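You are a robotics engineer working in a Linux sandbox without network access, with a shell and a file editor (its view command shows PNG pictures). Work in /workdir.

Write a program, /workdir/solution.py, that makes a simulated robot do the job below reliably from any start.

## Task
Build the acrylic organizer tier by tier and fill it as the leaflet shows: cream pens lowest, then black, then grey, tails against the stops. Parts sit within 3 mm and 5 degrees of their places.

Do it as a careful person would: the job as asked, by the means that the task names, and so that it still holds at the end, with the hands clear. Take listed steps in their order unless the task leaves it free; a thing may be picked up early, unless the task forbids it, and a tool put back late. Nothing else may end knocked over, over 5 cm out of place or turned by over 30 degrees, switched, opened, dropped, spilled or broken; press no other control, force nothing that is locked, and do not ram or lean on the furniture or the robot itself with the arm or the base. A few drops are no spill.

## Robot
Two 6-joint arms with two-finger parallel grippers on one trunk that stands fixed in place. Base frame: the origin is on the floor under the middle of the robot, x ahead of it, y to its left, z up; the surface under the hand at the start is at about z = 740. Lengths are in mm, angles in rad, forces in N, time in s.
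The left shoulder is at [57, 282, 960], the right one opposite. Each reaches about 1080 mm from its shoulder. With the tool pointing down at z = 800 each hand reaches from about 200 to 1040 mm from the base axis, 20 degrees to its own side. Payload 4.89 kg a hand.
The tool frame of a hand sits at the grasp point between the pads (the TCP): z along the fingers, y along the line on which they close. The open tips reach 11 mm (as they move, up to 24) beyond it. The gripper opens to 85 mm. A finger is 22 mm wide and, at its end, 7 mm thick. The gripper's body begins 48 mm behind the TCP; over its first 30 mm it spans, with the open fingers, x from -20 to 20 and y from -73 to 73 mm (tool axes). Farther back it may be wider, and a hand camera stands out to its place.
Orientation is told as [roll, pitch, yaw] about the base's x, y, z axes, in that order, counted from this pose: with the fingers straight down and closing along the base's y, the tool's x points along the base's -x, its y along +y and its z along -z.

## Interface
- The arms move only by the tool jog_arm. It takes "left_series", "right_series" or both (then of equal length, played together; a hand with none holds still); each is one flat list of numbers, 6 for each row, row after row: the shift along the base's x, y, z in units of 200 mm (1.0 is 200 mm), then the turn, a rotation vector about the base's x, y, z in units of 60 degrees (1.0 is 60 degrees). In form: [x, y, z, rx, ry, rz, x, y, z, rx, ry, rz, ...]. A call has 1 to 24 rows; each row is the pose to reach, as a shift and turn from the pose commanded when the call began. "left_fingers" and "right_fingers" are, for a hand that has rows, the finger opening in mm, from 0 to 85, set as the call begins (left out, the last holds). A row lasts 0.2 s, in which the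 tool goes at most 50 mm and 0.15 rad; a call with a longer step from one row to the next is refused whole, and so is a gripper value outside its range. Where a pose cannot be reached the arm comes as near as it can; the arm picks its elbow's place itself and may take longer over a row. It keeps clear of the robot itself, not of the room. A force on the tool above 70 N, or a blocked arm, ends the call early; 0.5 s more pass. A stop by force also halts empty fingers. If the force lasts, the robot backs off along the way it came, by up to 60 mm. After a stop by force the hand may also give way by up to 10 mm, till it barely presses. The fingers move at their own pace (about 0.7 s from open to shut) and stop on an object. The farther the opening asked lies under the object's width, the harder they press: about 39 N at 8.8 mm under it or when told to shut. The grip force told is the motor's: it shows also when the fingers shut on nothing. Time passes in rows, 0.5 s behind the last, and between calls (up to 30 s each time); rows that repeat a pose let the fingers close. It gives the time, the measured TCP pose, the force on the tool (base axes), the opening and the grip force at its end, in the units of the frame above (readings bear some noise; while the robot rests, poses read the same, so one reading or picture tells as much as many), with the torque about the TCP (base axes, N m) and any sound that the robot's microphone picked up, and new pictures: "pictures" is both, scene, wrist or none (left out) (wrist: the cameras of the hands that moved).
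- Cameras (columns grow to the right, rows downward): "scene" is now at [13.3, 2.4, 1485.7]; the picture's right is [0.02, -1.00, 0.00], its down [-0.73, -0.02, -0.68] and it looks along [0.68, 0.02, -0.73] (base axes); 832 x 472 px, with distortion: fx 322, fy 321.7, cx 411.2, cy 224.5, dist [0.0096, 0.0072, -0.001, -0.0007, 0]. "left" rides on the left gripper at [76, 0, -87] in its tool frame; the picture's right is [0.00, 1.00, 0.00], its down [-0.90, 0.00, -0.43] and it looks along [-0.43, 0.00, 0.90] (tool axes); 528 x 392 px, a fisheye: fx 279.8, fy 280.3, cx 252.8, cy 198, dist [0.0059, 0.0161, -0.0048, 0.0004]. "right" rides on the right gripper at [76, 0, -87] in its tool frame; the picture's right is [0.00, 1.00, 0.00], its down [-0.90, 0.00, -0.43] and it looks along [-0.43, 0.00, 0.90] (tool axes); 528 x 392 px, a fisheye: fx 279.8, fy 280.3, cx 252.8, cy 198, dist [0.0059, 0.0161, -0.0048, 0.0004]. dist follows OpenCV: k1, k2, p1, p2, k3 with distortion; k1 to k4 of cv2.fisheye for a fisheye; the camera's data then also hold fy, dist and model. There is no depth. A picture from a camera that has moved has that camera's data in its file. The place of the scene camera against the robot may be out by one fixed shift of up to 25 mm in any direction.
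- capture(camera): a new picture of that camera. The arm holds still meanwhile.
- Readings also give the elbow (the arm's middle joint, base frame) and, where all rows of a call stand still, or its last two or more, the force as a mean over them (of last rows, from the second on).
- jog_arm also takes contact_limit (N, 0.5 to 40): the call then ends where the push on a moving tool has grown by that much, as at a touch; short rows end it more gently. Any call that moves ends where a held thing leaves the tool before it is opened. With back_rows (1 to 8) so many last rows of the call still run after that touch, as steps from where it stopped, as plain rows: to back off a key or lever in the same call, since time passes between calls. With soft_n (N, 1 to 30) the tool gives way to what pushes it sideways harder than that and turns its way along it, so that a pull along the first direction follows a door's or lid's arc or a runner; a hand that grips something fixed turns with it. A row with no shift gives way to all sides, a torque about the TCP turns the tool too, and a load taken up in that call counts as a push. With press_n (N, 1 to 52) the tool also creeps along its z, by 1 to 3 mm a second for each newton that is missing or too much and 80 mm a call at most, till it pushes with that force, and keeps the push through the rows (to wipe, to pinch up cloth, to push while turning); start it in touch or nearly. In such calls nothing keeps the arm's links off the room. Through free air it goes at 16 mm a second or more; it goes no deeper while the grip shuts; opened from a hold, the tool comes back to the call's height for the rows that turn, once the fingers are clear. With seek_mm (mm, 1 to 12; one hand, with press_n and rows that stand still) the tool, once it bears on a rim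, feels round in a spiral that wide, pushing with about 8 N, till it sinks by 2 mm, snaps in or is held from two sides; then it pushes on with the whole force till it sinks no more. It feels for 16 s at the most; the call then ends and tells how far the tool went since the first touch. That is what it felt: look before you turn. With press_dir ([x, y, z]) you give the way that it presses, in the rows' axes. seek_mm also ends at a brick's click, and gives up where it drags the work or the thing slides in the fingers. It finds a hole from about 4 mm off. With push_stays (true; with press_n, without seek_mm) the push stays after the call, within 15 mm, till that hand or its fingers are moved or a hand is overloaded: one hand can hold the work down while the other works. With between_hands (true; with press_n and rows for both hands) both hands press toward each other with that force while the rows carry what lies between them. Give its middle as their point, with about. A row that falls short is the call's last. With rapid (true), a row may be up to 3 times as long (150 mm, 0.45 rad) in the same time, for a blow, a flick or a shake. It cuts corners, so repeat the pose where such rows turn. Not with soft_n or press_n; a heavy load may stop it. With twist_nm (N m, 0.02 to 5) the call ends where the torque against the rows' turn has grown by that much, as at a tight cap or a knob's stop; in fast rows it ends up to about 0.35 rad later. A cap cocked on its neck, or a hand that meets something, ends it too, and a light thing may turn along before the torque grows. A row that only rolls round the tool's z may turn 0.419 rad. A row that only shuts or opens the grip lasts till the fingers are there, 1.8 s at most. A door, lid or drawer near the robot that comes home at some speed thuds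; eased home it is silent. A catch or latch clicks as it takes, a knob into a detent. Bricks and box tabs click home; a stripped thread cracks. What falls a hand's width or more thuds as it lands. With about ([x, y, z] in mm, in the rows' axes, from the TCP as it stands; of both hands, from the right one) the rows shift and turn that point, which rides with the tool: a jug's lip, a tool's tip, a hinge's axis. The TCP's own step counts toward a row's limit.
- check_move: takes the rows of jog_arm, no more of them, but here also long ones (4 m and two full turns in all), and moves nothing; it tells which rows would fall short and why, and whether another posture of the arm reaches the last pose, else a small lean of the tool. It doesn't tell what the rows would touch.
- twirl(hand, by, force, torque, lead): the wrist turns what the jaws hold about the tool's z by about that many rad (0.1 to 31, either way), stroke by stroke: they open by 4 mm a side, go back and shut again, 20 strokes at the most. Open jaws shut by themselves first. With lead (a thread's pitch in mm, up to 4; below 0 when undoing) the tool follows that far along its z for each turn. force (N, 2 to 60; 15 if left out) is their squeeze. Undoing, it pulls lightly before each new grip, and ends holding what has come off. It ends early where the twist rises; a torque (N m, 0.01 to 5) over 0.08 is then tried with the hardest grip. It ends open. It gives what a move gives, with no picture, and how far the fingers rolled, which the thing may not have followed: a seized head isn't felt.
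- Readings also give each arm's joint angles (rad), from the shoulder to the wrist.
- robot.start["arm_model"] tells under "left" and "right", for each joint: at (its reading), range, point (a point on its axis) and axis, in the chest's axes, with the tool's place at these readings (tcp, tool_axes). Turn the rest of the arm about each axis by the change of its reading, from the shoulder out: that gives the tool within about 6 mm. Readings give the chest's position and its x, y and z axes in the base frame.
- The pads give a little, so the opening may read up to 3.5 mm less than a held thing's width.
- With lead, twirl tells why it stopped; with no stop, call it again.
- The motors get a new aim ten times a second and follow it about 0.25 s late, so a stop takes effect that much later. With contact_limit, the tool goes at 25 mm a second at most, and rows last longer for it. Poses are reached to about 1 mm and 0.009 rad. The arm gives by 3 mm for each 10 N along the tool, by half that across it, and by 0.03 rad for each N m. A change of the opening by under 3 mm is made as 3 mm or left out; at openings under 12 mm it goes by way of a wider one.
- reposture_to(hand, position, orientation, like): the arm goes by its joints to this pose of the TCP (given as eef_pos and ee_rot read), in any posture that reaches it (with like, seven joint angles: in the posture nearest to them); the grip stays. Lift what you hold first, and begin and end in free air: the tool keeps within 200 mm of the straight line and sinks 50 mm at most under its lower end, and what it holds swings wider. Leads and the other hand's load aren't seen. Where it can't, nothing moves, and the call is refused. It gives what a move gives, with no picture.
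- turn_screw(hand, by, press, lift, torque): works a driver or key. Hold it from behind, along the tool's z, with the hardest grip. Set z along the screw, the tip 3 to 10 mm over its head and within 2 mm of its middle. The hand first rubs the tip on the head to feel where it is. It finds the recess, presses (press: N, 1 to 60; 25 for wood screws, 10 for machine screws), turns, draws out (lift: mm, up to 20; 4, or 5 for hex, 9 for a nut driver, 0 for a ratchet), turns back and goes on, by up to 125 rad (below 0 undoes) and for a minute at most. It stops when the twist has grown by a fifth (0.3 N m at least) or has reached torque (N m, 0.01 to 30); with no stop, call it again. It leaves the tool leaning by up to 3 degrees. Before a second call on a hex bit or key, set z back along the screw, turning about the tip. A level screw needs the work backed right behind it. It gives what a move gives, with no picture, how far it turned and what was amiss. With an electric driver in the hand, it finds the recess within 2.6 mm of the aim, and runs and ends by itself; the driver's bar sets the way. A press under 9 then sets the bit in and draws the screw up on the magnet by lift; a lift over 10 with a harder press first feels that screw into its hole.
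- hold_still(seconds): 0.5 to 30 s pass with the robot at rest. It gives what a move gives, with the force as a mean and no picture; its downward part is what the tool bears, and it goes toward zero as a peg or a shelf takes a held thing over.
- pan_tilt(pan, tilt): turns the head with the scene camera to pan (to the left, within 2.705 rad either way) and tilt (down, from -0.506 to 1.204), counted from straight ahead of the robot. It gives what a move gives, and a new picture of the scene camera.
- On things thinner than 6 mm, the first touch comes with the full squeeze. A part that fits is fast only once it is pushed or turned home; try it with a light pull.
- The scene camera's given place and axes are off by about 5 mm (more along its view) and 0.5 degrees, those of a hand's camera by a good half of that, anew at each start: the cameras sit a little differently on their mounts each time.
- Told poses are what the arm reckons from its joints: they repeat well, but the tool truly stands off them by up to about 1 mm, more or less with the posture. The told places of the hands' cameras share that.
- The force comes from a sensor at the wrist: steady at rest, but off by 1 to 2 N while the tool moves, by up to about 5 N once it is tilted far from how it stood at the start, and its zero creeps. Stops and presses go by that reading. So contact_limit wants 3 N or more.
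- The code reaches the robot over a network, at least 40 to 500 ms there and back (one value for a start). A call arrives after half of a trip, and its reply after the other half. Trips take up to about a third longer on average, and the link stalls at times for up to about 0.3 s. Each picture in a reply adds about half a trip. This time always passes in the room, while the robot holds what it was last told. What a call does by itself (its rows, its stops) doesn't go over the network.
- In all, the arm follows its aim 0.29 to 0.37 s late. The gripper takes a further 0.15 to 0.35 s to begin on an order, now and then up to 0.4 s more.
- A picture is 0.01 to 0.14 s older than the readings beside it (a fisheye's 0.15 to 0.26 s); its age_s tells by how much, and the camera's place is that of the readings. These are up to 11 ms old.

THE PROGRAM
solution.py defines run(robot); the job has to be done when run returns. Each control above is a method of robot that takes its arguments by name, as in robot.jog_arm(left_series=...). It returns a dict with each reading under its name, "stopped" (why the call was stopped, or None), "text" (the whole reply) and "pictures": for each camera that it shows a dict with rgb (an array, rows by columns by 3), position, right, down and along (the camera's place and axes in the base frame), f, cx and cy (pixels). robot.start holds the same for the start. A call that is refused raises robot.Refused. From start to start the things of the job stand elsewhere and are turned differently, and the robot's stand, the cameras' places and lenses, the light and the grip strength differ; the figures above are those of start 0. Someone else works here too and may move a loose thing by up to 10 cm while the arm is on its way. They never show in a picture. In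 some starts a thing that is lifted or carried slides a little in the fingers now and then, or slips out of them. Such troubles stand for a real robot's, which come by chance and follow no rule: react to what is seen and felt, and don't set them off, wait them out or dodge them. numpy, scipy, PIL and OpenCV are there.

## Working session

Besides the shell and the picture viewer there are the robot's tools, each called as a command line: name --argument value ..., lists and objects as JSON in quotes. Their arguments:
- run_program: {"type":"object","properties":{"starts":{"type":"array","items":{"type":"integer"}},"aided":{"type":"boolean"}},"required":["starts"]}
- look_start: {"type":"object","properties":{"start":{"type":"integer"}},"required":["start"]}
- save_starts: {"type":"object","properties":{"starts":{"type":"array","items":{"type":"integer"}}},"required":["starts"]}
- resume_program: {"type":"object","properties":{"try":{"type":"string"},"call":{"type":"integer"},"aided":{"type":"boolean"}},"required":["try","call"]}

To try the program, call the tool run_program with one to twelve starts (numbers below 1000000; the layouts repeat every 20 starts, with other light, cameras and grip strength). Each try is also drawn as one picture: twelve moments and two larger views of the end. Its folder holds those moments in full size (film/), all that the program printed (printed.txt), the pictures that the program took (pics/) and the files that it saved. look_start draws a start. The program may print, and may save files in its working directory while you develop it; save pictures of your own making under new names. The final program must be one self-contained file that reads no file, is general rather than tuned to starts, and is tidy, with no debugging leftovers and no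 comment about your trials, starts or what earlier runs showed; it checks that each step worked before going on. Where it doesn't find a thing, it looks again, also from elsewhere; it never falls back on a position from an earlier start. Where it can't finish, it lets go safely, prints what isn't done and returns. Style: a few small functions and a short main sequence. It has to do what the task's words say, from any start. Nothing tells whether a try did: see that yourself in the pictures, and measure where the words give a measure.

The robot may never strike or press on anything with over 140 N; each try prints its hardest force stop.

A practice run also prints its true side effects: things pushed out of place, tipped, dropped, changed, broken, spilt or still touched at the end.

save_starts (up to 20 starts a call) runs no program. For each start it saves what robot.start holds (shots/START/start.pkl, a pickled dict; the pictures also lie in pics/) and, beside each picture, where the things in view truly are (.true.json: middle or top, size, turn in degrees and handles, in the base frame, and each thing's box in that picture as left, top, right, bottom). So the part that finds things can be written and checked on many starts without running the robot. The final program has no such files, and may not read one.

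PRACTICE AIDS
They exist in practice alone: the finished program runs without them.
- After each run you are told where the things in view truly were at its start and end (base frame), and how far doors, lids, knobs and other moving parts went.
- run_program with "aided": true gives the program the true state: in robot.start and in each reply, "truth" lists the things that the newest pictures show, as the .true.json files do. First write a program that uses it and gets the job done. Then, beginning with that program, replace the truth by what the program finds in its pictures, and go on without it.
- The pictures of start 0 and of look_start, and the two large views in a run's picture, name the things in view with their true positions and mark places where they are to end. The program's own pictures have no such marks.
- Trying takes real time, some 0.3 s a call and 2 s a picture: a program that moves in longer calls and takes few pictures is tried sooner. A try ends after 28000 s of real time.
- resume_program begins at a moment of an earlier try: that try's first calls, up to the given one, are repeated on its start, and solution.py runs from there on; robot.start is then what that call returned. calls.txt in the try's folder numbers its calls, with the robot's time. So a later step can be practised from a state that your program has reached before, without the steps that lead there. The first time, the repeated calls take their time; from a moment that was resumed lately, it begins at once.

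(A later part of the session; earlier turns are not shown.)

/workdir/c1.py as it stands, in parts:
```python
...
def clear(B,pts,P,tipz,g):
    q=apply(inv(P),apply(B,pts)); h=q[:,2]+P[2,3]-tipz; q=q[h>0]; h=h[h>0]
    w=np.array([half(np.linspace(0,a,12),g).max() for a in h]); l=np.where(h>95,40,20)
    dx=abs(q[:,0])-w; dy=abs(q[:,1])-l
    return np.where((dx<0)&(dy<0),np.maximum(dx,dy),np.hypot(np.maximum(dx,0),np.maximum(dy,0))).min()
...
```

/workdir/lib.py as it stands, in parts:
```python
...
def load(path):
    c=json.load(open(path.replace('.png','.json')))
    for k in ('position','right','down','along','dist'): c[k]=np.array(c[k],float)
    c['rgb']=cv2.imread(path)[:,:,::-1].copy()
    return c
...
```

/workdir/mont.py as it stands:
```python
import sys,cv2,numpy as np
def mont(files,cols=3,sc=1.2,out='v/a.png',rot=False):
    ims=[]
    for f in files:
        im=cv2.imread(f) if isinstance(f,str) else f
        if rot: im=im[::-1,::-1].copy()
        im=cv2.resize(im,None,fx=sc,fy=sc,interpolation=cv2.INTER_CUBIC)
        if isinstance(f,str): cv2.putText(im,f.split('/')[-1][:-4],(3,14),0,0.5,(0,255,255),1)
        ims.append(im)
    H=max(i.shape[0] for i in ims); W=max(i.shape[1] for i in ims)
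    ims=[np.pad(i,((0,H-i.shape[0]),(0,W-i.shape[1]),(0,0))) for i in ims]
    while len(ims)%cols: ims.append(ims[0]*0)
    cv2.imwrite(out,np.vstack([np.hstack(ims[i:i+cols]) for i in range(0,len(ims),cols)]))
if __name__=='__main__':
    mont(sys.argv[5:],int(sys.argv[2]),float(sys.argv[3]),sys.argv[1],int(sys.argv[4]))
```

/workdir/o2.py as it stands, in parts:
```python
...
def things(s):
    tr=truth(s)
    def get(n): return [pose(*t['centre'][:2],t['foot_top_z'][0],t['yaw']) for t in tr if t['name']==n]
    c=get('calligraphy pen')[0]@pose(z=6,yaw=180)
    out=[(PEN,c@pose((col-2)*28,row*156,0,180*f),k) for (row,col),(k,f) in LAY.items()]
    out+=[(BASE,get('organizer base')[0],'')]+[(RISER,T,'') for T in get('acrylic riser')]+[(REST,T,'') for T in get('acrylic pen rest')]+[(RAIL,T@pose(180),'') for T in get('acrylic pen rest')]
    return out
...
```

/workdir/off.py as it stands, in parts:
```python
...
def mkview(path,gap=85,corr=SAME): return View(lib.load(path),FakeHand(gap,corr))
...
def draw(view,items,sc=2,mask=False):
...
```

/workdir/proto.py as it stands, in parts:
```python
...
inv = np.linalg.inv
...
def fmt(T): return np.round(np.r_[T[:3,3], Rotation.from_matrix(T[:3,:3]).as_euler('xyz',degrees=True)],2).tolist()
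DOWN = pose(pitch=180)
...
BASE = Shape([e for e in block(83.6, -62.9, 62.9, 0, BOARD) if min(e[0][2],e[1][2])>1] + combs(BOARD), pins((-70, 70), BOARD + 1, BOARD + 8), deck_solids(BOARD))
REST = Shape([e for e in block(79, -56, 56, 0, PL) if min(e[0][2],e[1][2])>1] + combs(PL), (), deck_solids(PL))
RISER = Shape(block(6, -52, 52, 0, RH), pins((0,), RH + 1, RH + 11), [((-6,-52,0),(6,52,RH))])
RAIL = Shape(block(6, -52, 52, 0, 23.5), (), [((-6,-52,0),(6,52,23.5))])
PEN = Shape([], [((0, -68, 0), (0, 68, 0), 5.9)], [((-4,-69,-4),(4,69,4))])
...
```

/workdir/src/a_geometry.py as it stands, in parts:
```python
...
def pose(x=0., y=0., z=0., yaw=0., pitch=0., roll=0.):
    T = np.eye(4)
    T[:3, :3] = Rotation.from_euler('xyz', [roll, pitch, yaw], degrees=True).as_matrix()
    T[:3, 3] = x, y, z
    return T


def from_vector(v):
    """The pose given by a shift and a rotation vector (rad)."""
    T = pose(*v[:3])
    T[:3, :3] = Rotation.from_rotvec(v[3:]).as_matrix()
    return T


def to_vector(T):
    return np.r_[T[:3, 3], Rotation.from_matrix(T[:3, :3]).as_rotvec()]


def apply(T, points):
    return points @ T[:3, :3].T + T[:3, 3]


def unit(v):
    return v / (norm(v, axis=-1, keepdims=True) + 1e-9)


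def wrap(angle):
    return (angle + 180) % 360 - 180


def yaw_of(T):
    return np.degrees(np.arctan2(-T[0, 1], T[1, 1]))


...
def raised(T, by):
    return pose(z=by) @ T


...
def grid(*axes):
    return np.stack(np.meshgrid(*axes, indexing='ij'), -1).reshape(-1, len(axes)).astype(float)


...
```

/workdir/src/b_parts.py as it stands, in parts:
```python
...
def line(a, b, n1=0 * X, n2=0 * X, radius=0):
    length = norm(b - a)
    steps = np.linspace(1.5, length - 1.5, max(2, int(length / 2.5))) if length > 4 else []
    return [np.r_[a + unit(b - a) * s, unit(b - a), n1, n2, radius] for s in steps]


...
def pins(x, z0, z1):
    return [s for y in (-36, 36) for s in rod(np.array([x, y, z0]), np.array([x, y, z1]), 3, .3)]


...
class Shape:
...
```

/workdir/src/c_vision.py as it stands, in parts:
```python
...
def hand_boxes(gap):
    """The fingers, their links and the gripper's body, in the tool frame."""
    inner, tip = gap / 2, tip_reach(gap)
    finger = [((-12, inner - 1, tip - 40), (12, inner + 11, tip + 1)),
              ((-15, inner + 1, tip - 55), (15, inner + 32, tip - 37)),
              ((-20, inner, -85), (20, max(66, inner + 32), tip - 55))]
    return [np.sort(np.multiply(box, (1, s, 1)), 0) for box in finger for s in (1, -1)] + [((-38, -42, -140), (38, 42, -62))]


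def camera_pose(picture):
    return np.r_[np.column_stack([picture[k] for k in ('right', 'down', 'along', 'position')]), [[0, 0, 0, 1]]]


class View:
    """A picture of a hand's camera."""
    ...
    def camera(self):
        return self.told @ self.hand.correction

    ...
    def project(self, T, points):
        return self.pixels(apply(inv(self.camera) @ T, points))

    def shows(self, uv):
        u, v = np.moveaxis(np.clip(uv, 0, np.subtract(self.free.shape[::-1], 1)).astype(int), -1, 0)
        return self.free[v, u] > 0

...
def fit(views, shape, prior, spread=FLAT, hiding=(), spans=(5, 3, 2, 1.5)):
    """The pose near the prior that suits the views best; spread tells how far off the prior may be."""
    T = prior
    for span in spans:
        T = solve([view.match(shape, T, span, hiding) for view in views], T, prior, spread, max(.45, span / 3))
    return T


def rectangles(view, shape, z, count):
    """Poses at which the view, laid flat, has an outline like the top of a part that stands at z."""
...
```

```bash
cd /workdir/src; cat > d_hand.py <<'E'
# ---------------------------------------------------------------- the arms

class Hand:
    """One arm with its gripper and camera."""

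    def __init__(self, robot, side):
        self.robot, self.side = robot, side
        self.shoulder = np.add(robot.start['arm_model'][side]['point'][0], robot.start['chest position'])
        self.home = pose(480, self.shoulder[1], 1000) @ DOWN
        self.read(robot.start)
        self.aim = self.at
        self.bracket = inv(self.at) @ camera_pose(robot.start['pictures'][side])
        self.correction, self.looks = SAME, 1

    def read(self, reply):
        roll, pitch, yaw = np.degrees(reply[f'{self.side}_ee_rot'])
        self.at = pose(*reply[f'{self.side}_eef_pos'], yaw, pitch, roll) @ DOWN
        self.gap = reply[f'{self.side}_finger_gap']

    def posture(self, T):
        """The arm's heading, the wrist's turn and the reach that is left, with the tool at T."""
        wrist = T[:3, 3] - 242 * T[:3, 2] - self.shoulder
        heading = np.arctan2(wrist[1], wrist[0]) + np.sign(self.shoulder[1]) * np.arcsin(134 / max(134, norm(wrist[:2])))
        across = np.cos(heading) * Y - np.sin(heading) * X
        link = wrist - across * (wrist @ across) - 100 * unit(np.cross(T[:3, 2], across))
        return np.degrees(heading), wrap(yaw_of(T) - np.degrees(heading)), 812 - norm(link)

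    def ease(self, T):
        """How far the pose is from the arm's limits; below zero it is beyond them."""
        _, turn, reach = self.posture(T)
        return min(reach, 3 * (173 - abs(turn)))

    def reachable(self, T):
        """T, or a pose near it that is within the arm's limits."""
        while self.posture(T)[2] < 5:
            T = pose(*5 * unit(self.shoulder[:2] - T[:2, 3])) @ T
        turn = self.posture(T)[1]
        return T @ pose(yaw=turn - np.clip(turn, -172, 172))

    def path(self, goal, step):
        """Poses on the straight way to the goal; the wrist turns the way that it has room for."""
        ends = []
        for T in (self.aim, goal):
            yaw = sum(self.posture(T)[:2])
            ends.append(np.r_[T[:3, 3], yaw, to_vector(pose(yaw=-yaw) @ T @ DOWN)[3:]])
        change = ends[1] - ends[0]
        count = int(max(norm(change[:3]) / step, (np.radians(abs(change[3])) + norm(change[4:])) / .135)) + 1
        return [pose(*v[:4]) @ from_vector(np.r_[0, 0, 0, v[4:]]) @ DOWN for v in np.linspace(*ends, count + 1)[1:]]

    def move(self, goal, step=35, fingers=None, wait=1, **options):
        """Goes straight to the goal; tells whether it got there."""
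        path = self.path(goal, step) + [goal] * wait
        if fingers is not None:
            options[f'{self.side}_fingers'] = float(fingers)
        for first in range(0, len(path), 22):
            start, part = self.aim, path[first:first + 22]
            rows = [np.r_[(T - start)[:3, 3] / 200, to_vector(T @ inv(start))[3:] * 3 / np.pi] for T in part]
            reply = self.robot.jog_arm(**{f'{self.side}_series': np.ravel(rows).tolist()}, **options)
            self.read(reply)
            if reply['stopped'] or 'out of reach' in reply['text']:
                self.aim = self.at
                return False
            self.aim = part[-1]
        return True

    def grip(self, gap):
        self.move(self.aim, fingers=gap, wait=0)

    def look(self):
        picture = self.robot.capture(camera=self.side)['pictures'][self.side]
        self.looks += 1
        self.bracket = self.bracket @ from_vector(to_vector(inv(self.at @ self.bracket) @ camera_pose(picture)) / self.looks)
        view = View(picture, self)
        self.aim = self.aim @ from_vector(to_vector(inv(self.aim) @ view.tool) / 2)
        return view


E
cd ..; cat > o3.py <<'E'
from off import *
from o2 import things
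class R: pass
for s in range(20):
    r=R(); r.start=pickle.load(open(f'shots/{s}/start.pkl','rb')); H=[Hand(r,k) for k in ('left','right')]
    th=things(s); B=[t[1] for t in th if t[0] is BASE][0]; out=[]
    for sh,P,k in th:
        if sh is BASE: continue
        if sh is PEN:
            z=18+42*['cream','black','grey'].index(k); places=[[pose(x,29,z+5.15,roll=-8.2)@pose(0,-50.8,6)] for x in NOTCHES]
        elif sh is REST: places=[[pose(z=98)]]
        else: places=[[pose(x,0,102 if sh is RAIL else 60)@f for f in (SAME,HALF_TURN)] for x in SIDES]
        res=[]
        for pl in places:
            e=[max(min(h.ease(T) for T in (P@G,raised(P@G,45),B@S@G,raised(B@S@G,25))) for S in pl for G in [pose(*sh.grasp)@DOWN@f for f in (SAME,HALF_TURN)]) for h in H]
            res.append(e)
        res=np.array(res); own=int(sh is PEN)
        if res[:,own].min()<10: out.append(f'{sh.name}{k[:1]} own{res[:,own].round().astype(int).tolist()} other{res[:,1-own].round().astype(int).tolist()}')
    print(s,'; '.join(out))
E
python3 o3.py
```

```text
0 
1 
2 
3 
4 
5 
6 
7 
8 
9 
10 
11 peng own[-1, -1, -1, -1] other[131, 131, 131, 131]; penb own[2, 2, 2, 2] other[57, 57, 57, 57]; penc own[-7, -7, -7, -2] other[36, 36, 36, 36]
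12 
13 
14 
15 
16 
17 
18 
19 
```

```bash
cd /workdir/src; python3 - <<'E'
s=open('c_vision.py').read()
s=s.replace("[((-38, -42, -140), (38, 42, -62))]","[((-32, -38, -90), (32, 38, -64))]")
s+='''# Brightness of a pen's cap, its silver ring, its barrel and its second ring.
PEN_BANDS = {'cream': (60, 200, 215, 70), 'black': (60, 170, 60, 230), 'grey': (80, 180, 150, 250)}


def read_pen(view, T):
    """The colour of the pen at T (None if it is no pen) and its pose with y toward the tail."""
    y = np.arange(-48, 4, .5)
    blur = 1.4 * norm(view.camera[:3, 3] - T[:3, 3]) / view.picture['f']
    bands = np.array([np.select([y < -24.5, y < -22.5, abs(y + 16.5) < .8], [cap, silver, ring], barrel)
                      for cap, silver, barrel, ring in PEN_BANDS.values()], np.float32)
    bands = cv2.GaussianBlur(bands, (0, 0), 2 * blur, sigmaY=.01)[:, 8:-8]
    bands = unit(bands - bands.mean(1, keepdims=True))
    best = .75, None, T
    for turned in (T, T @ HALF_TURN):
        facing = unit(apply(inv(turned), view.camera[:3, 3]) * (1, 0, 1))
        rim = 6 * unit(facing + np.outer((-.6, -.3, 0, .3, .6), np.cross(Y, facing)))
        colours = view.colours(turned, np.outer(y, Y)[:, None] + rim).mean(1)
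        windows = np.lib.stride_tricks.sliding_window_view(colours.mean(1), bands.shape[1])
        likeness = np.nan_to_num(unit(windows - windows.mean(1, keepdims=True)) @ bands.T).max(0)
        plain = np.ptp(colours.mean(0)) < .25 * colours.mean() and np.ptp(windows) > .2 * colours.mean()
        if plain and likeness.max() > best[0]:
            best = likeness.max(), list(PEN_BANDS)[likeness.argmax()], turned
    return best[1:]


def identify(view, shape, T):
    """What the part at T looks like (wood, acrylic, a pen's colour or None), and its pose."""
    if shape is PEN:
        return read_pen(view, T)
    half_x, half_y, top = shape.top
    colours = view.colours(T, grid(np.linspace(-.6, .6, 5) * half_x, np.linspace(-.9, .9, 15) * half_y, [top]))
    if np.isnan(colours).mean() > .5:
        return None, T
    red, green, blue = np.nanmedian(colours, 0)
    if red > 1.22 * blue and green > 1.12 * blue and red > .97 * green:
        return 'wood', T
    return 'acrylic' if red < 1.2 * green else None, T


def sightings(view, shape, finish, z, hiding=()):
    """The parts of this shape and finish that stand at about height z, the clearest first."""
    found = []
    for guess in rectangles(view, shape, z, 50 if shape.top[0] < 10 else 8):
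        for turn in (SAME,) if shape.top[0] < 10 else (SAME, HALF_TURN):
            name, T = identify(view, shape, fit([view], shape, guess @ turn, spans=(3, 2, 1.5)))
            if name == finish:
                found.append((view.score(shape, T, hiding), T))
    kept = []
    for score, T in sorted(found, key=lambda f: -f[0]):
        if score > .25 and not any((abs(apply(inv(other), T[:3, 3]))[:2] < np.add(shape.top[:2], 5)).all() for other in kept):
            kept.append(T)
    return kept


'''
open('c_vision.py','w').write(s)
E
cd ..; cat > o4.py <<'E'
from off import *
from o2 import things
tot={}
for s in range(int(sys.argv[1]),20,2):
    th=things(s); line=[]
    for side in ('left','right'):
        v=mkview(f'shots/{s}/pics/000_{side}.png')
        cache={}
        real=rectangles
        def rect(view,shape,z,n):
            if shape not in cache: cache[shape]=real(view,shape,z,n)
            return cache[shape]
        globals_=sightings.__globals__; globals_['rectangles']=rect
        for shape,fin,z in ((BASE,'wood',740),(REST,'acrylic',744),(RISER,'acrylic',744),(RAIL,'wood',744),(PEN,'cream',756),(PEN,'black',756),(PEN,'grey',756)):
            F=sightings(v,shape,fin,z); tr=[P for sh,P,k in th if sh is shape and k in('',fin)]
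            def same(T,P): return norm(T[:2,3]-P[:2,3])<16 and abs(wrap((yaw_of(T)-yaw_of(P))*(2 if shape in(RISER,RAIL) else 1)))<10
            vis=[P for P in tr if v.shows(v.project(P,grid((-shape.top[0],shape.top[0]),(-shape.top[1],0,shape.top[1]),[shape.top[2]]))).all() and norm(P[:2,3]-v.camera[:2,3])<330]
            miss=[P for P in vis if not any(same(T,P) for T in F)]; false=[T for T in F if not any(same(T,P) for P in tr)]
            t=tot.setdefault(shape.name+fin,[0,0,0,[]]); t[0]+=len(vis); t[1]+=len(miss); t[2]+=len(false); t[3]+=[v.score(shape,T) for T in F if any(same(T,P) for P in tr)]
            if miss or false: line.append(f'{side[0]} {shape.name} {fin} miss{[np.round(P[:2,3]-v.camera[:2,3]).astype(int).tolist() for P in miss]} false{[round(v.score(shape,T),2) for T in false]}')
        globals_['rectangles']=real
    print(s,'; '.join(line))
for k,t in tot.items(): print(k,t[:3],np.round(np.percentile(t[3],[0,10,50]),2))
E
export OMP_NUM_THREADS=1; (python3 o4.py 0 > v/o40.txt 2>&1 &  python3 o4.py 1 > v/o41.txt 2>&1; wait); cat v/o40.txt v/o41.txt | cut -c1-420
```

```text
0 l riser acrylic miss[] false[0.27]; l rail wood miss[] false[0.29, 0.27]; l pen cream miss[] false[0.37]; l pen grey miss[] false[0.41, 0.28]; r riser acrylic miss[] false[0.39, 0.33]; r rail wood miss[] false[0.56, 0.46, 0.38, 0.38]; r pen black miss[] false[0.45]
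2 l riser acrylic miss[] false[0.46, 0.45, 0.38, 0.3, 0.29, 0.28, 0.27]; l rail wood miss[] false[0.5, 0.34]; l pen grey miss[] false[0.42]; r riser acrylic miss[] false[0.49, 0.4, 0.37]; r rail wood miss[] false[0.44, 0.3]
4 l pen rest acrylic miss[[-46, 213]] false[0.3]; l riser acrylic miss[] false[0.47, 0.34, 0.29]; l rail wood miss[] false[0.53]; l pen grey miss[] false[0.53]; r riser acrylic miss[] false[0.48, 0.43, 0.43, 0.35, 0.34, 0.33]; r rail wood miss[] false[0.27]; r pen cream miss[] false[0.51, 0.39]
6 l pen rest acrylic miss[[209, 170]] false[]; l riser acrylic miss[] false[0.51, 0.46, 0.44, 0.29]; l rail wood miss[] false[0.61, 0.6, 0.5]; r riser acrylic miss[] false[0.36, 0.34, 0.32, 0.29, 0.27, 0.26]; r rail wood miss[] false[0.39, 0.28]; r pen cream miss[] false[0.41, 0.35]
8 l riser acrylic miss[] false[0.51, 0.41]; l rail wood miss[] false[0.4, 0.32]; r riser acrylic miss[] false[0.39, 0.33, 0.32, 0.27]; r rail wood miss[] false[0.66, 0.44, 0.43, 0.42, 0.41, 0.35, 0.35]; r pen cream miss[] false[0.33]
10 l base wood miss[[22, -108]] false[]; l riser acrylic miss[] false[0.36, 0.31, 0.3]; l pen grey miss[] false[0.32]; r riser acrylic miss[] false[0.38, 0.38]; r rail wood miss[] false[0.46, 0.36]; r pen grey miss[] false[0.36]
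12 l riser acrylic miss[] false[0.34, 0.29]; l rail wood miss[] false[0.35]; l pen cream miss[] false[0.44]; l pen grey miss[] false[0.72]; r base wood miss[[100, 258]] false[]; r riser acrylic miss[] false[0.59, 0.52, 0.47, 0.47, 0.27, 0.26]; r rail wood miss[] false[0.52, 0.49, 0.43, 0.41, 0.31, 0.25, 0.25]
14 l riser acrylic miss[] false[0.4, 0.38, 0.34, 0.32, 0.3]; l rail wood miss[] false[0.29]; l pen grey miss[] false[0.36]; r riser acrylic miss[] false[0.45, 0.3, 0.27, 0.27]; r rail wood miss[] false[0.35, 0.33]
16 l riser acrylic miss[] false[0.44]; l rail wood miss[] false[0.4, 0.4, 0.38]; r riser acrylic miss[] false[0.44, 0.33, 0.27]; r rail wood miss[] false[0.45, 0.39]; r pen cream miss[] false[0.35]; r pen grey miss[] false[0.38]
18 l riser acrylic miss[] false[0.44, 0.43, 0.38, 0.35, 0.26]; l rail wood miss[] false[0.38]; l pen cream miss[] false[0.55]; r base wood miss[] false[0.3]; r riser acrylic miss[] false[0.58, 0.38, 0.27]; r rail wood miss[] false[0.48, 0.46, 0.46, 0.42, 0.41, 0.27, 0.26]; r pen cream miss[] false[0.41, 0.33]; r pen black miss[[88, 123]] false[]; r pen grey miss[[244, 95], [244, 39]] false[]
basewood [13, 2, 1] [0.46 0.49 0.55]
pen restacrylic [18, 2, 1] [0.34 0.41 0.51]
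riseracrylic [34, 0, 72] [0.27 0.33 0.65]
railwood [17, 0, 52] [0.34 0.51 0.67]
pencream [34, 0, 11] [0.31 0.42 0.65]
penblack [35, 1, 1] [0.56 0.59 0.72]
pengrey [33, 2, 9] [0.27 0.4  0.59]
1 l riser acrylic miss[] false[0.53, 0.53, 0.3, 0.25]; l rail wood miss[] false[0.51, 0.43]; l pen cream miss[] false[0.36]; l pen grey miss[] false[0.66]; r riser acrylic miss[] false[0.34, 0.34, 0.33, 0.26]; r rail wood miss[] false[0.57, 0.27]; r pen cream miss[] false[0.5]; r pen grey miss[] false[0.44]
3 l riser acrylic miss[] false[0.5, 0.42]; l rail wood miss[] false[0.54, 0.48, 0.44, 0.29]; l pen cream miss[] false[0.46, 0.34]; r riser acrylic miss[] false[0.52]; r rail wood miss[] false[0.49, 0.47, 0.45, 0.32, 0.26]; r pen cream miss[] false[0.52]
5 l pen rest acrylic miss[[100, 125]] false[]; l riser acrylic miss[[241, 25]] false[0.35, 0.35, 0.35, 0.35, 0.29, 0.28, 0.26]; l rail wood miss[] false[0.69, 0.62, 0.51, 0.49, 0.42, 0.4, 0.35, 0.34, 0.31]; l pen grey miss[] false[0.38]; r riser acrylic miss[] false[0.33, 0.26, 0.26]; r rail wood miss[] false[0.53, 0.47, 0.44, 0.41, 0.4, 0.39, 0.36, 0.35, 0.29, 0.26]; r pen cream miss[[156, -63]] false[]; r pen black
7 l riser acrylic miss[] false[0.43, 0.37, 0.34, 0.33, 0.29, 0.28]; l rail wood miss[] false[0.51, 0.47, 0.44, 0.36, 0.31]; l pen cream miss[] false[0.3, 0.28]; l pen grey miss[] false[0.36]; r riser acrylic miss[] false[0.36, 0.28, 0.27]; r rail wood miss[] false[0.47, 0.46, 0.45, 0.32, 0.32, 0.27]; r pen grey miss[] false[0.31]
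9 l riser acrylic miss[] false[0.31, 0.26]; r riser acrylic miss[] false[0.33, 0.3]; r rail wood miss[] false[0.44, 0.36]
11 l riser acrylic miss[] false[0.28, 0.28, 0.27, 0.27]; l rail wood miss[] false[0.62]; l pen cream miss[] false[0.79, 0.79]; l pen grey miss[] false[0.49]; r riser acrylic miss[] false[0.3, 0.29, 0.26, 0.26]; r rail wood miss[] false[0.44, 0.43]; r pen cream miss[] false[0.29]; r pen black miss[[101, 58]] false[]
13 l pen rest acrylic miss[] false[0.31]; l riser acrylic miss[] false[0.39, 0.37, 0.34, 0.3, 0.28, 0.25]; l rail wood miss[] false[0.63, 0.58]; l pen cream miss[] false[0.4]; r riser acrylic miss[] false[0.26]; r rail wood miss[] false[0.61, 0.5, 0.3]
15 l riser acrylic miss[] false[0.36, 0.35, 0.32, 0.32]; l rail wood miss[] false[0.51, 0.48, 0.32, 0.29]; l pen black miss[[-1, -329]] false[]; l pen grey miss[] false[0.64]; r riser acrylic miss[] false[0.33, 0.3]; r rail wood miss[] false[0.38, 0.37, 0.27, 0.26]; r pen black miss[[144, 145], [144, 89]] false[]; r pen grey miss[] false[0.34]
17 l riser acrylic miss[] false[0.3, 0.27, 0.27, 0.26]; l rail wood miss[] false[0.41]; l pen cream miss[] false[0.39]; r riser acrylic miss[] false[0.36, 0.29]; r rail wood miss[] false[0.5, 0.35, 0.31]; r pen black miss[[158, 130], [158, 74]] false[]; r pen grey miss[] false[0.37]
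19 l riser acrylic miss[] false[0.42, 0.4, 0.37, 0.33, 0.32, 0.32, 0.32, 0.3, 0.29, 0.27, 0.26]; l rail wood miss[] false[0.36]; l pen cream miss[] false[0.53, 0.35, 0.34]; r riser acrylic miss[] false[0.48, 0.35]; r rail wood miss[] false[0.53, 0.49, 0.34, 0.33]; r pen cream miss[] false[0.39]; r pen black miss[[142, 44], [141, -12]] false[]; r pen grey miss[[142, 16]] false[]
basewood [11, 0, 0] [0.43 0.49 0.58]
pen restacrylic [14, 1, 1] [0.41 0.45 0.56]
riseracrylic [36, 1, 74] [0.27 0.34 0.65]
railwood [18, 0, 70] [0.25 0.37 0.67]
pencream [33, 1, 16] [0.41 0.53 0.72]
penblack [34, 9, 0] [0.54 0.61 0.74]
pengrey [33, 1, 9] [0.31 0.43 0.63]
```

```bash
cd /workdir; cat > o5.py <<'E'
from off import *
from o2 import things
ims=[]
def crop(v,shape,T,label):
    im=draw(v,[(shape,T,'')],2); c=(v.project(T,np.array([0,0,shape.top[2]]))*2).astype(int)
    im=np.pad(im,((110,110),(110,110),(0,0)))[c[1]:c[1]+220,c[0]:c[0]+220].copy(); cv2.putText(im,label,(2,12),0,.45,(0,255,255),1); return im
for s,side in ((11,'left'),(12,'left'),(1,'left'),(15,'left'),(5,'left'),(8,'right'),(6,'left'),(18,'right'),(12,'right'),(19,'right'),(3,'left')):
    th=things(s); v=mkview(f'shots/{s}/pics/000_{side}.png')
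    for shape,fin,z in ((RISER,'acrylic',744),(RAIL,'wood',744),(PEN,'cream',756),(PEN,'grey',756)):
        F=sightings(v,shape,fin,z); tr=[P for sh,P,k in th if sh is shape and k in('',fin)]
        def same(T,P): return norm(T[:2,3]-P[:2,3])<16 and abs(wrap((yaw_of(T)-yaw_of(P))*(2 if shape in(RISER,RAIL) else 1)))<10
        for T in F:
            if not any(same(T,P) for P in tr) and v.score(shape,T)>.45: ims.append(crop(v,shape,T,f'{s} {shape.name} {fin} {v.score(shape,T):.2f}'))
mont(ims[:40],8,1)
E
python3 o5.py
```

```text
(no output)
```

View /workdir/v/a.png

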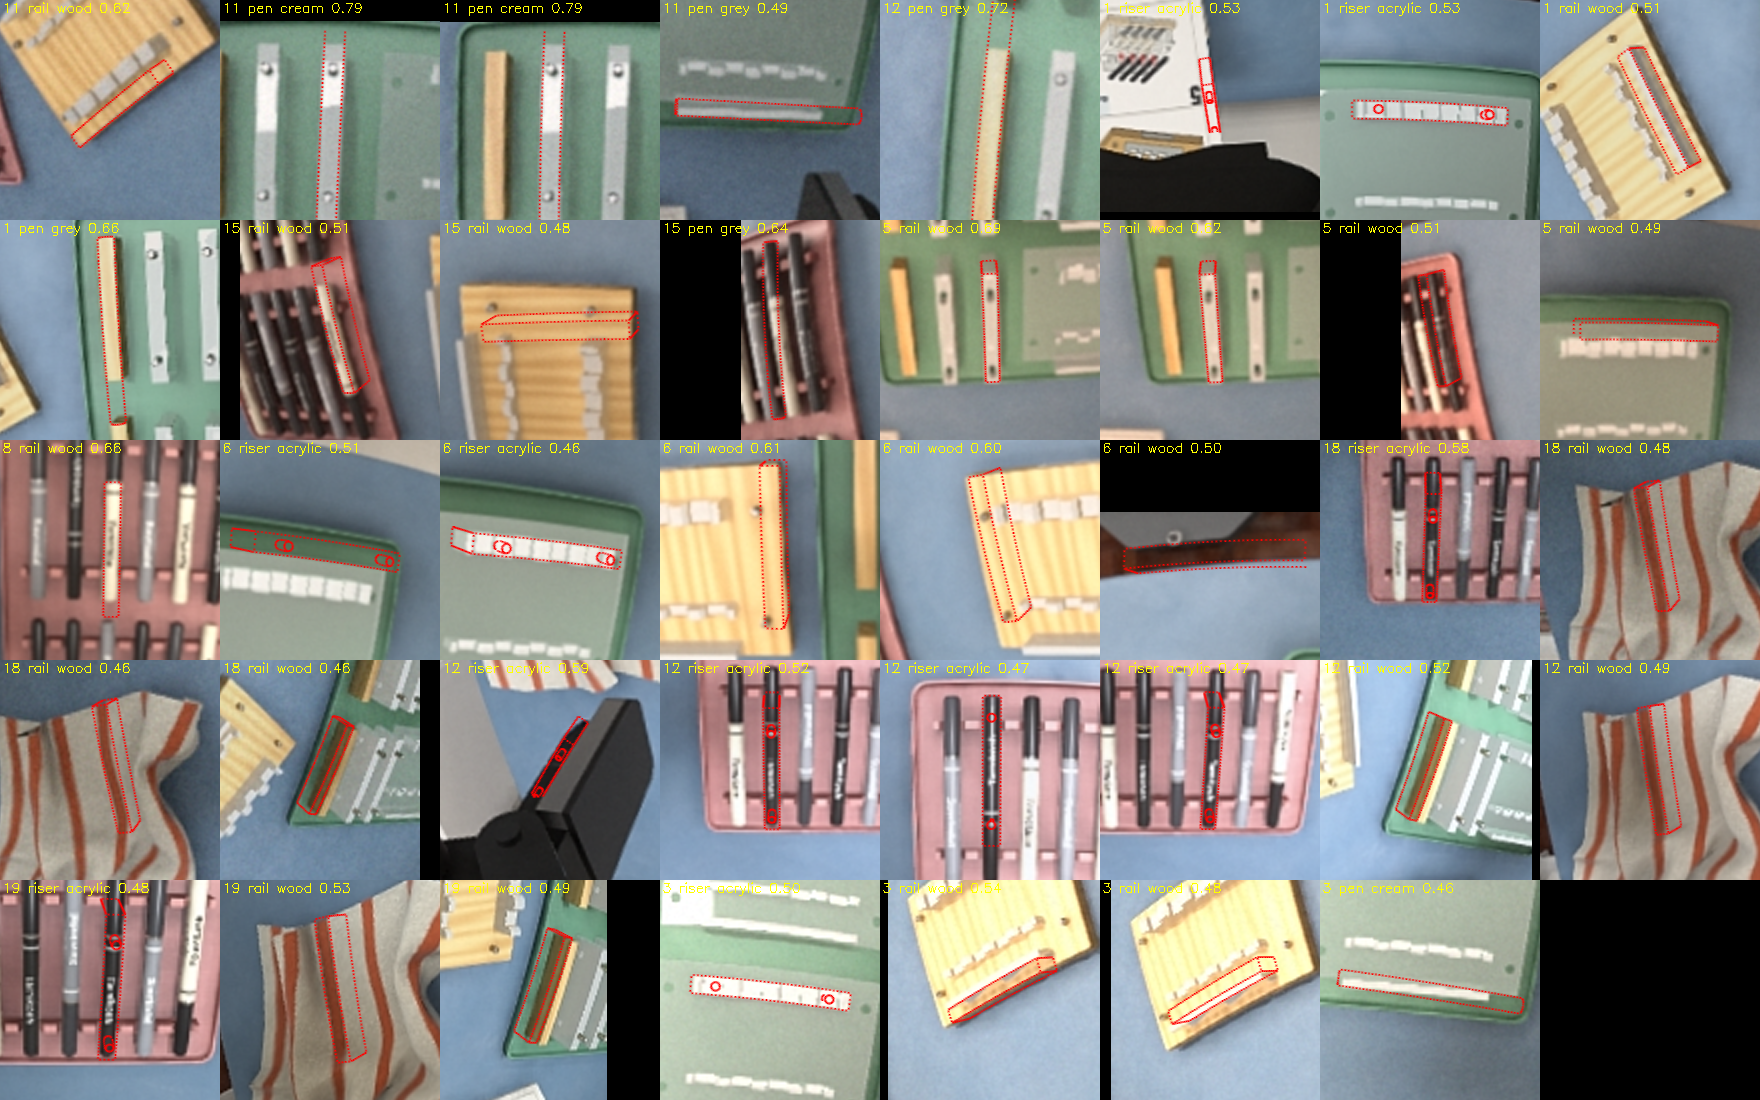

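```bash
cd /workdir; cat > o6.py <<'E'
from off import *
from o2 import things
# cache fitted candidates with labels
out=[]
for s in range(int(sys.argv[1]),20,2):
    th=things(s); B=[t[1] for t in th if t[0] is BASE][0]
    for side in ('left','right'):
        path=f'shots/{s}/pics/000_{side}.png'; v=mkview(path)
        for shape,z in ((BASE,740),(REST,744),(RISER,744),(RAIL,744),(PEN,756)):
            for g in rectangles(v,shape,z,50 if shape.top[0]<10 else 8):
                for turn in (SAME,) if shape.top[0]<10 else (SAME,HALF_TURN):
                    T=fit([v],shape,g@turn,spans=(3,2,1.5)); lab=None; P0=None
                    for sh,P,k in th:
                        d=apply(inv(P),T[:3,3])
                        if sh is shape and norm(d[:2])<16 and abs(wrap((yaw_of(T)-yaw_of(P))*(2 if shape.top[0]<10 else 1)))<10: lab=k or 'yes'; P0=P
                    q=apply(inv(B),T[:3,3])
                    out.append((path,shape.name,T,v.score(shape,T),lab,P0,abs(q[0])<84 and abs(q[1])<66))
pickle.dump(out,open(f'v/cand{sys.argv[1]}.pkl','wb'))
E
export OMP_NUM_THREADS=1; (python3 o6.py 0 &  python3 o6.py 1; wait)
cat > o7.py <<'E'
from off import *
C=pickle.load(open('v/cand0.pkl','rb'))+pickle.load(open('v/cand1.pkl','rb'))
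SH={s.name:s for s in (BASE,REST,RISER,RAIL,PEN)}
views={}
def V(p):
    if p not in views: views.clear(); views[p]=mkview(p)
    return views[p]
if __name__=='__main__':
  F={}
  for path,name,T,sc,lab,P,onbase in C:
    sh=SH[name]
    if sh is PEN or sc<.3 or (onbase and sh is not BASE): continue
    v=V(path); hx,hy,top=sh.top
    col=v.colours(T,grid(np.linspace(-.6,.6,5)*hx,np.linspace(-.9,.9,15)*hy,[top]))
    if np.isnan(col).mean()>.2: continue
    r,g,b=np.nanmedian(col,0)
    fl=np.nanmedian(v.colours(T,grid([-hx-5,hx+5],np.linspace(-.9,.9,15)*hy,[top])).mean(1))
    ps=v.score(Shape('',np.array(pins(0,37.5,49))),T) if sh is RISER else 0
    pd=max(np.nanmin(v.colours(T,grid((-1.5,0,1.5),np.array([-1.5,0,1.5])+y,(40,44,48))).mean(1)) for y in (-36,36))/np.mean([r,g,b]) if sh is RISER else 0
    F.setdefault((name,lab),[]).append((sc,r/b,g/b,r/g,(r+g+b)/3,(r+g+b)/3/fl,pd))
  np.set_printoptions(linewidth=200,suppress=True)
  for k,f in sorted(F.items(),key=str):
    print(k,len(f)); print(np.round(np.nanpercentile(f,[0,5,50,95,100],axis=0),2))
E
python3 o7.py 2>&1 | grep -v -i warn
```

```text
('base', 'yes') 41
[[  0.38   1.16   1.15   1.   152.91   1.25   0.  ]
 [  0.43   1.23   1.21   1.   160.4    1.32   0.  ]
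 [  0.57   1.48   1.35   1.11 198.09   1.5    0.  ]
 [  0.64   1.84   1.5    1.25 233.11   2.07   0.  ]
 [  0.66   1.86   1.51   1.26 240.9    3.34   0.  ]]
('base', None) 32
[[  0.3    0.9    1.02   0.88 120.87   0.99   0.  ]
 [  0.31   0.99   1.07   0.9  124.61   1.16   0.  ]
 [  0.33   1.45   1.34   1.08 192.13   1.4    0.  ]
 [  0.44   1.75   1.43   1.23 229.32   2.27   0.  ]
 [  0.47   1.87   1.53   1.43 233.39   3.31   0.  ]]
('pen rest', 'yes') 34
[[  0.3    0.89   1.02   0.87 120.08   1.14   0.  ]
 [  0.37   0.93   1.04   0.88 122.22   1.17   0.  ]
 [  0.54   0.99   1.09   0.92 143.15   1.45   0.  ]
 [  0.61   1.17   1.16   1.01 173.2    1.6    0.  ]
 [  0.63   1.22   1.18   1.04 182.03   1.62   0.  ]]
('pen rest', None) 9
[[  0.31   0.99   1.04   0.92 134.42   1.05   0.  ]
 [  0.31   0.99   1.04   0.92 135.39   1.1    0.  ]
 [  0.33   1.05   1.12   1.   154.18   1.36   0.  ]
 [  0.37   1.23   1.17   1.07 251.17   1.63   0.  ]
 [  0.38   1.24   1.18   1.1  251.21   1.63   0.  ]]
('rail', 'yes') 74
[[  0.32   0.88   1.15   0.75  65.55   0.4    0.  ]
 [  0.36   0.97   1.21   0.8   87.3    0.58   0.  ]
 [  0.64   1.69   1.43   1.19 169.49   1.59   0.  ]
 [  0.8    2.09   1.7    1.3  218.17   2.08   0.  ]
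 [  0.84   2.21   1.78   1.34 235.59   2.3    0.  ]]
('rail', None) 677
[[  0.3    0.75   0.88   0.7   28.8    0.19   0.  ]
 [  0.32   0.91   0.97   0.76  72.06   0.53   0.  ]
 [  0.45   1.15   1.05   1.06 154.58   1.27   0.  ]
 [  0.66   2.21   1.42   1.65 234.39   1.95   0.  ]
 [  0.8    3.73   1.79   2.16 253.11   3.75   0.  ]]
('riser', 'yes') 101
[[  0.32   0.9    0.96   0.74 106.9    0.71   0.22]
 [  0.33   0.92   0.99   0.87 152.94   1.07   0.33]
 [  0.64   1.02   1.04   0.99 199.15   1.63   0.51]
 [  0.75   1.16   1.16   1.07 242.02   2.01   1.02]
 [  0.81   1.24   1.29   1.11 253.94   2.18   1.1 ]]
('riser', None) 287
[[  0.3    0.75   0.87   0.71  27.2    0.19   0.6 ]
 [  0.31   0.94   0.96   0.77  65.     0.47   0.77]
 [  0.37   1.22   1.04   1.12 153.53   1.27   0.99]
 [  0.51   1.7    1.43   1.42 217.97   1.9    1.21]
 [  0.59   2.14   1.6    1.49 251.54   3.51   1.71]]
```

```bash
cd /workdir/src; python3 - <<'E'
s=open('c_vision.py').read()
i=s.index("# Brightness of a pen's cap")
s=s[:i]+'''# Brightness of a pen's cap, its silver ring, its barrel and its second ring.
PEN_BANDS = {'cream': (60, 200, 215, 70), 'black': (60, 170, 60, 230), 'grey': (80, 180, 150, 250)}


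def read_pen(view, T):
    """How much the bands at T are like a pen's that has its cap toward -y, and like which pen's."""
    y = np.arange(-66, 66, .5)
    facing = unit(apply(inv(T), view.camera[:3, 3]) * (1, 0, 1))
    rim = 6 * unit(facing + np.outer((-.6, -.3, 0, .3, .6), np.cross(Y, facing)))
    colours = np.median(view.colours(T, np.outer(y, Y)[:, None] + rim), 1)
    light, rings = colours.mean(1), abs(y + 20) < 15
    if np.isnan(light[abs(y + 20) < 20]).any() or np.isnan(light).mean() > .3:
        return 0, None
    blur = 2.8 * norm(view.camera[:3, 3] - T[:3, 3]) / view.picture['f']
    bands = np.array([np.select([y < -24.5, y < -22.5, abs(y + 16.5) < .8], [cap, silver, ring], barrel)
                      for cap, silver, barrel, ring in PEN_BANDS.values()], np.float32)
    bands = cv2.GaussianBlur(bands, (0, 0), blur, sigmaY=.01)[:, rings]
    shifted = np.array([np.roll(light, shift)[rings] for shift in range(-8, 9)])
    likeness = (unit(shifted - shifted.mean(1, keepdims=True)) @ unit(bands - bands.mean(1, keepdims=True)).T).max(0)
    colour = list(PEN_BANDS)[likeness.argmax()]
    cap, barrel = np.nanpercentile(light[y < -30], 75), np.nanpercentile(light[y > -12], 25)
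    tint = np.nanmedian(colours, 0)
    plain = np.ptp(tint) < .22 * tint.max() and np.ptp(light[rings]) > 18
    return likeness.max() * (plain and cap < 165 and (barrel > 1.1 * cap) == (colour != 'black')), colour


def recognise(view, shape, finish, T):
    """T (of a pen: turned so that y points to the tail) if what is there has the part's colours, else None."""
    if shape is PEN:
        (likeness, colour), T = max(((read_pen(view, P), P) for P in (T, T @ HALF_TURN)), key=lambda r: r[0][0])
        return T if colour == finish and likeness > (.7 if colour == 'black' else .85) else None
    half_x, half_y, top = shape.top
    along = np.linspace(-.9, .9, 15) * half_y
    face = view.colours(T, grid(np.linspace(-.6, .6, 5) * half_x, along, [top]))
    if np.isnan(face).mean() > .25:
        return None
    red, green, blue = face = np.nanmedian(face, 0)
    suits = green > 1.12 * blue and red > .97 * green if finish == 'wood' else red < 1.4 * blue
    if shape is RISER:
        suits &= all((view.colours(T, grid((-1.5, 0, 1.5), (y - 1.5, y, y + 1.5), (40, 44, 48))).mean(1)
                      < .75 * face.mean()).any() for y in (-36, 36))
    return T if suits and face.mean() > 95 else None


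def sightings(view, shape, finish, z):
    """The parts of this shape and finish that stand at about height z, the clearest first."""
    slim, found, kept = shape.top[0] < 10, [], []
    for guess in rectangles(view, shape, z, 60 if slim else 10):
        for turn in (SAME,) if slim else (SAME, HALF_TURN):
            T = recognise(view, shape, finish, fit([view], shape, guess @ turn, spans=(3, 2, 1.5)))
            if T is not None:
                found.append((view.score(shape, T), T))
    for score, T in sorted(found, key=lambda f: -f[0]):
        overlaps = any((abs(apply(inv(other), T[:3, 3]))[:2] < np.add(shape.top[:2], 5)).all() for other in kept)
        if score > .28 and not overlaps:
            kept.append(T)
    return kept


'''
open('c_vision.py','w').write(s)
E
cd ..; cat > o8.py <<'E'
from o7 import *
F={}; G={}
for path,name,T,sc,lab,P,onbase in C:
    sh=SH[name]; v=V(path)
    if sc<.25 or (onbase and sh is not BASE): continue
    if sh is PEN:
        (l,c),T2=max(((read_pen(v,Q),Q) for Q in (T,T@HALF_TURN)),key=lambda r:r[0][0])
        good=lab and np.ptp(np.nan_to_num(np.nanmedian(v.colours(T,grid([0],np.arange(-60,60,3),[0])),0))[:2])<25
        if good and np.isnan(v.colours(T,grid([0],np.arange(-60,60,3),[0]))).mean()>.05: continue
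        key=(lab if good else None,c if l>0 else 'rej', bool(good and abs(wrap(yaw_of(T2)-yaw_of(P)))>90) and l>0)
        F.setdefault(key,[]).append(l)
        if l>.7 and (not good or c!=lab or key[2]) and recognise(v,PEN,c,T) is not None: print(path,key,round(l,2),round(sc,2),fmt(T)[:2])
    else:
        ok=recognise(v,sh,'wood' if sh in(BASE,RAIL) else 'acrylic',T) is not None
        G.setdefault((name,lab,ok),[]).append(sc)
for D in (F,G):
  for k,f in sorted(D.items(),key=str): print(k,len(f),np.round(np.percentile(f,[0,5,50,95,100]),2))
E
python3 o8.py 2>&1 | grep -v -i -E 'warn|nanmed'
```

```text
shots/0/pics/000_left.png (None, 'cream', False) 0.96 0.37 [673.73, 365.22]
shots/0/pics/000_right.png (None, 'cream', False) 0.98 0.33 [652.04, -241.87]
shots/4/pics/000_right.png (None, 'cream', False) 0.88 0.5 [460.15, -608.67]
shots/6/pics/000_right.png (None, 'cream', False) 0.95 0.33 [493.47, -211.37]
shots/6/pics/000_right.png (None, 'cream', False) 0.94 0.27 [558.67, -87.54]
shots/8/pics/000_right.png (None, 'cream', False) 0.96 0.44 [626.44, -230.13]
shots/10/pics/000_left.png (None, 'grey', False) 0.98 0.32 [665.96, 340.69]
shots/14/pics/000_left.png (None, 'cream', False) 0.95 0.39 [621.56, 229.29]
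shots/14/pics/000_left.png (None, 'cream', False) 0.96 0.41 [530.72, 363.86]
shots/16/pics/000_left.png (None, 'black', False) 0.82 0.34 [744.33, 416.9]
shots/16/pics/000_right.png (None, 'black', False) 0.74 0.28 [734.18, -576.38]
shots/16/pics/000_right.png (None, 'cream', False) 0.95 0.38 [674.49, -112.56]
shots/18/pics/000_right.png (None, 'cream', False) 0.95 0.33 [662.22, -41.33]
shots/18/pics/000_right.png (None, 'grey', False) 0.98 0.33 [381.22, 210.03]
shots/7/pics/000_left.png (None, 'grey', False) 0.96 0.3 [563.28, 336.94]
shots/7/pics/000_left.png (None, 'cream', False) 0.95 0.36 [663.8, 218.83]
shots/7/pics/000_right.png (None, 'cream', False) 0.97 0.49 [626.9, -231.5]
shots/7/pics/000_right.png (None, 'cream', False) 0.98 0.4 [557.9, -313.74]
shots/7/pics/000_right.png (None, 'cream', False) 0.97 0.31 [559.59, -257.27]
shots/11/pics/000_left.png (None, 'grey', False) 0.92 0.52 [626.76, 307.95]
shots/13/pics/000_right.png (None, 'cream', False) 0.89 0.34 [566.49, -88.71]
shots/15/pics/000_left.png (None, 'grey', False) 0.94 0.49 [486.04, -247.81]
shots/17/pics/000_left.png (None, 'cream', False) 0.85 0.36 [655.78, 304.51]
shots/17/pics/000_left.png (None, 'cream', False) 0.9 0.52 [678.55, 433.01]
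('black', 'black', False) 51 [0.69 0.77 0.84 0.9  0.94]
('black', 'black', np.True_) 8 [0.07 0.08 0.27 0.42 0.44]
('black', 'rej', np.False_) 14 [0. 0. 0. 0. 0.]
('cream', 'cream', False) 84 [0.96 0.97 0.99 1.   1.  ]
('cream', 'rej', False) 13 [0. 0. 0. 0. 0.]
('grey', 'grey', False) 82 [0.93 0.95 0.98 0.99 1.  ]
('grey', 'rej', np.False_) 8 [0. 0. 0. 0. 0.]
(None, 'black', False) 10 [0.05 0.1  0.38 0.79 0.82]
(None, 'cream', False) 32 [0.07 0.26 0.86 0.98 0.98]
(None, 'grey', False) 7 [0.46 0.49 0.94 0.98 0.98]
(None, 'rej', False) 638 [0. 0. 0. 0. 0.]
('base', 'yes', True) 42 [0.28 0.41 0.57 0.64 0.66]
('base', None, False) 28 [0.25 0.25 0.28 0.33 0.34]
('base', None, True) 43 [0.25 0.26 0.31 0.42 0.47]
('pen rest', 'yes', True) 41 [0.26 0.27 0.5  0.61 0.63]
('pen rest', None, True) 26 [0.25 0.25 0.29 0.35 0.38]
('rail', 'yes', False) 18 [0.25 0.26 0.43 0.55 0.61]
('rail', 'yes', True) 59 [0.28 0.34 0.69 0.8  0.84]
('rail', None, False) 732 [0.25 0.27 0.43 0.65 0.8 ]
('rail', None, True) 59 [0.25 0.26 0.39 0.62 0.7 ]
('riser', 'yes', False) 50 [0.25 0.27 0.33 0.71 0.81]
('riser', 'yes', True) 70 [0.45 0.53 0.68 0.75 0.79]
('riser', None, False) 425 [0.25 0.26 0.33 0.49 0.59]
('riser', None, True) 15 [0.26 0.26 0.3  0.39 0.4 ]
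```

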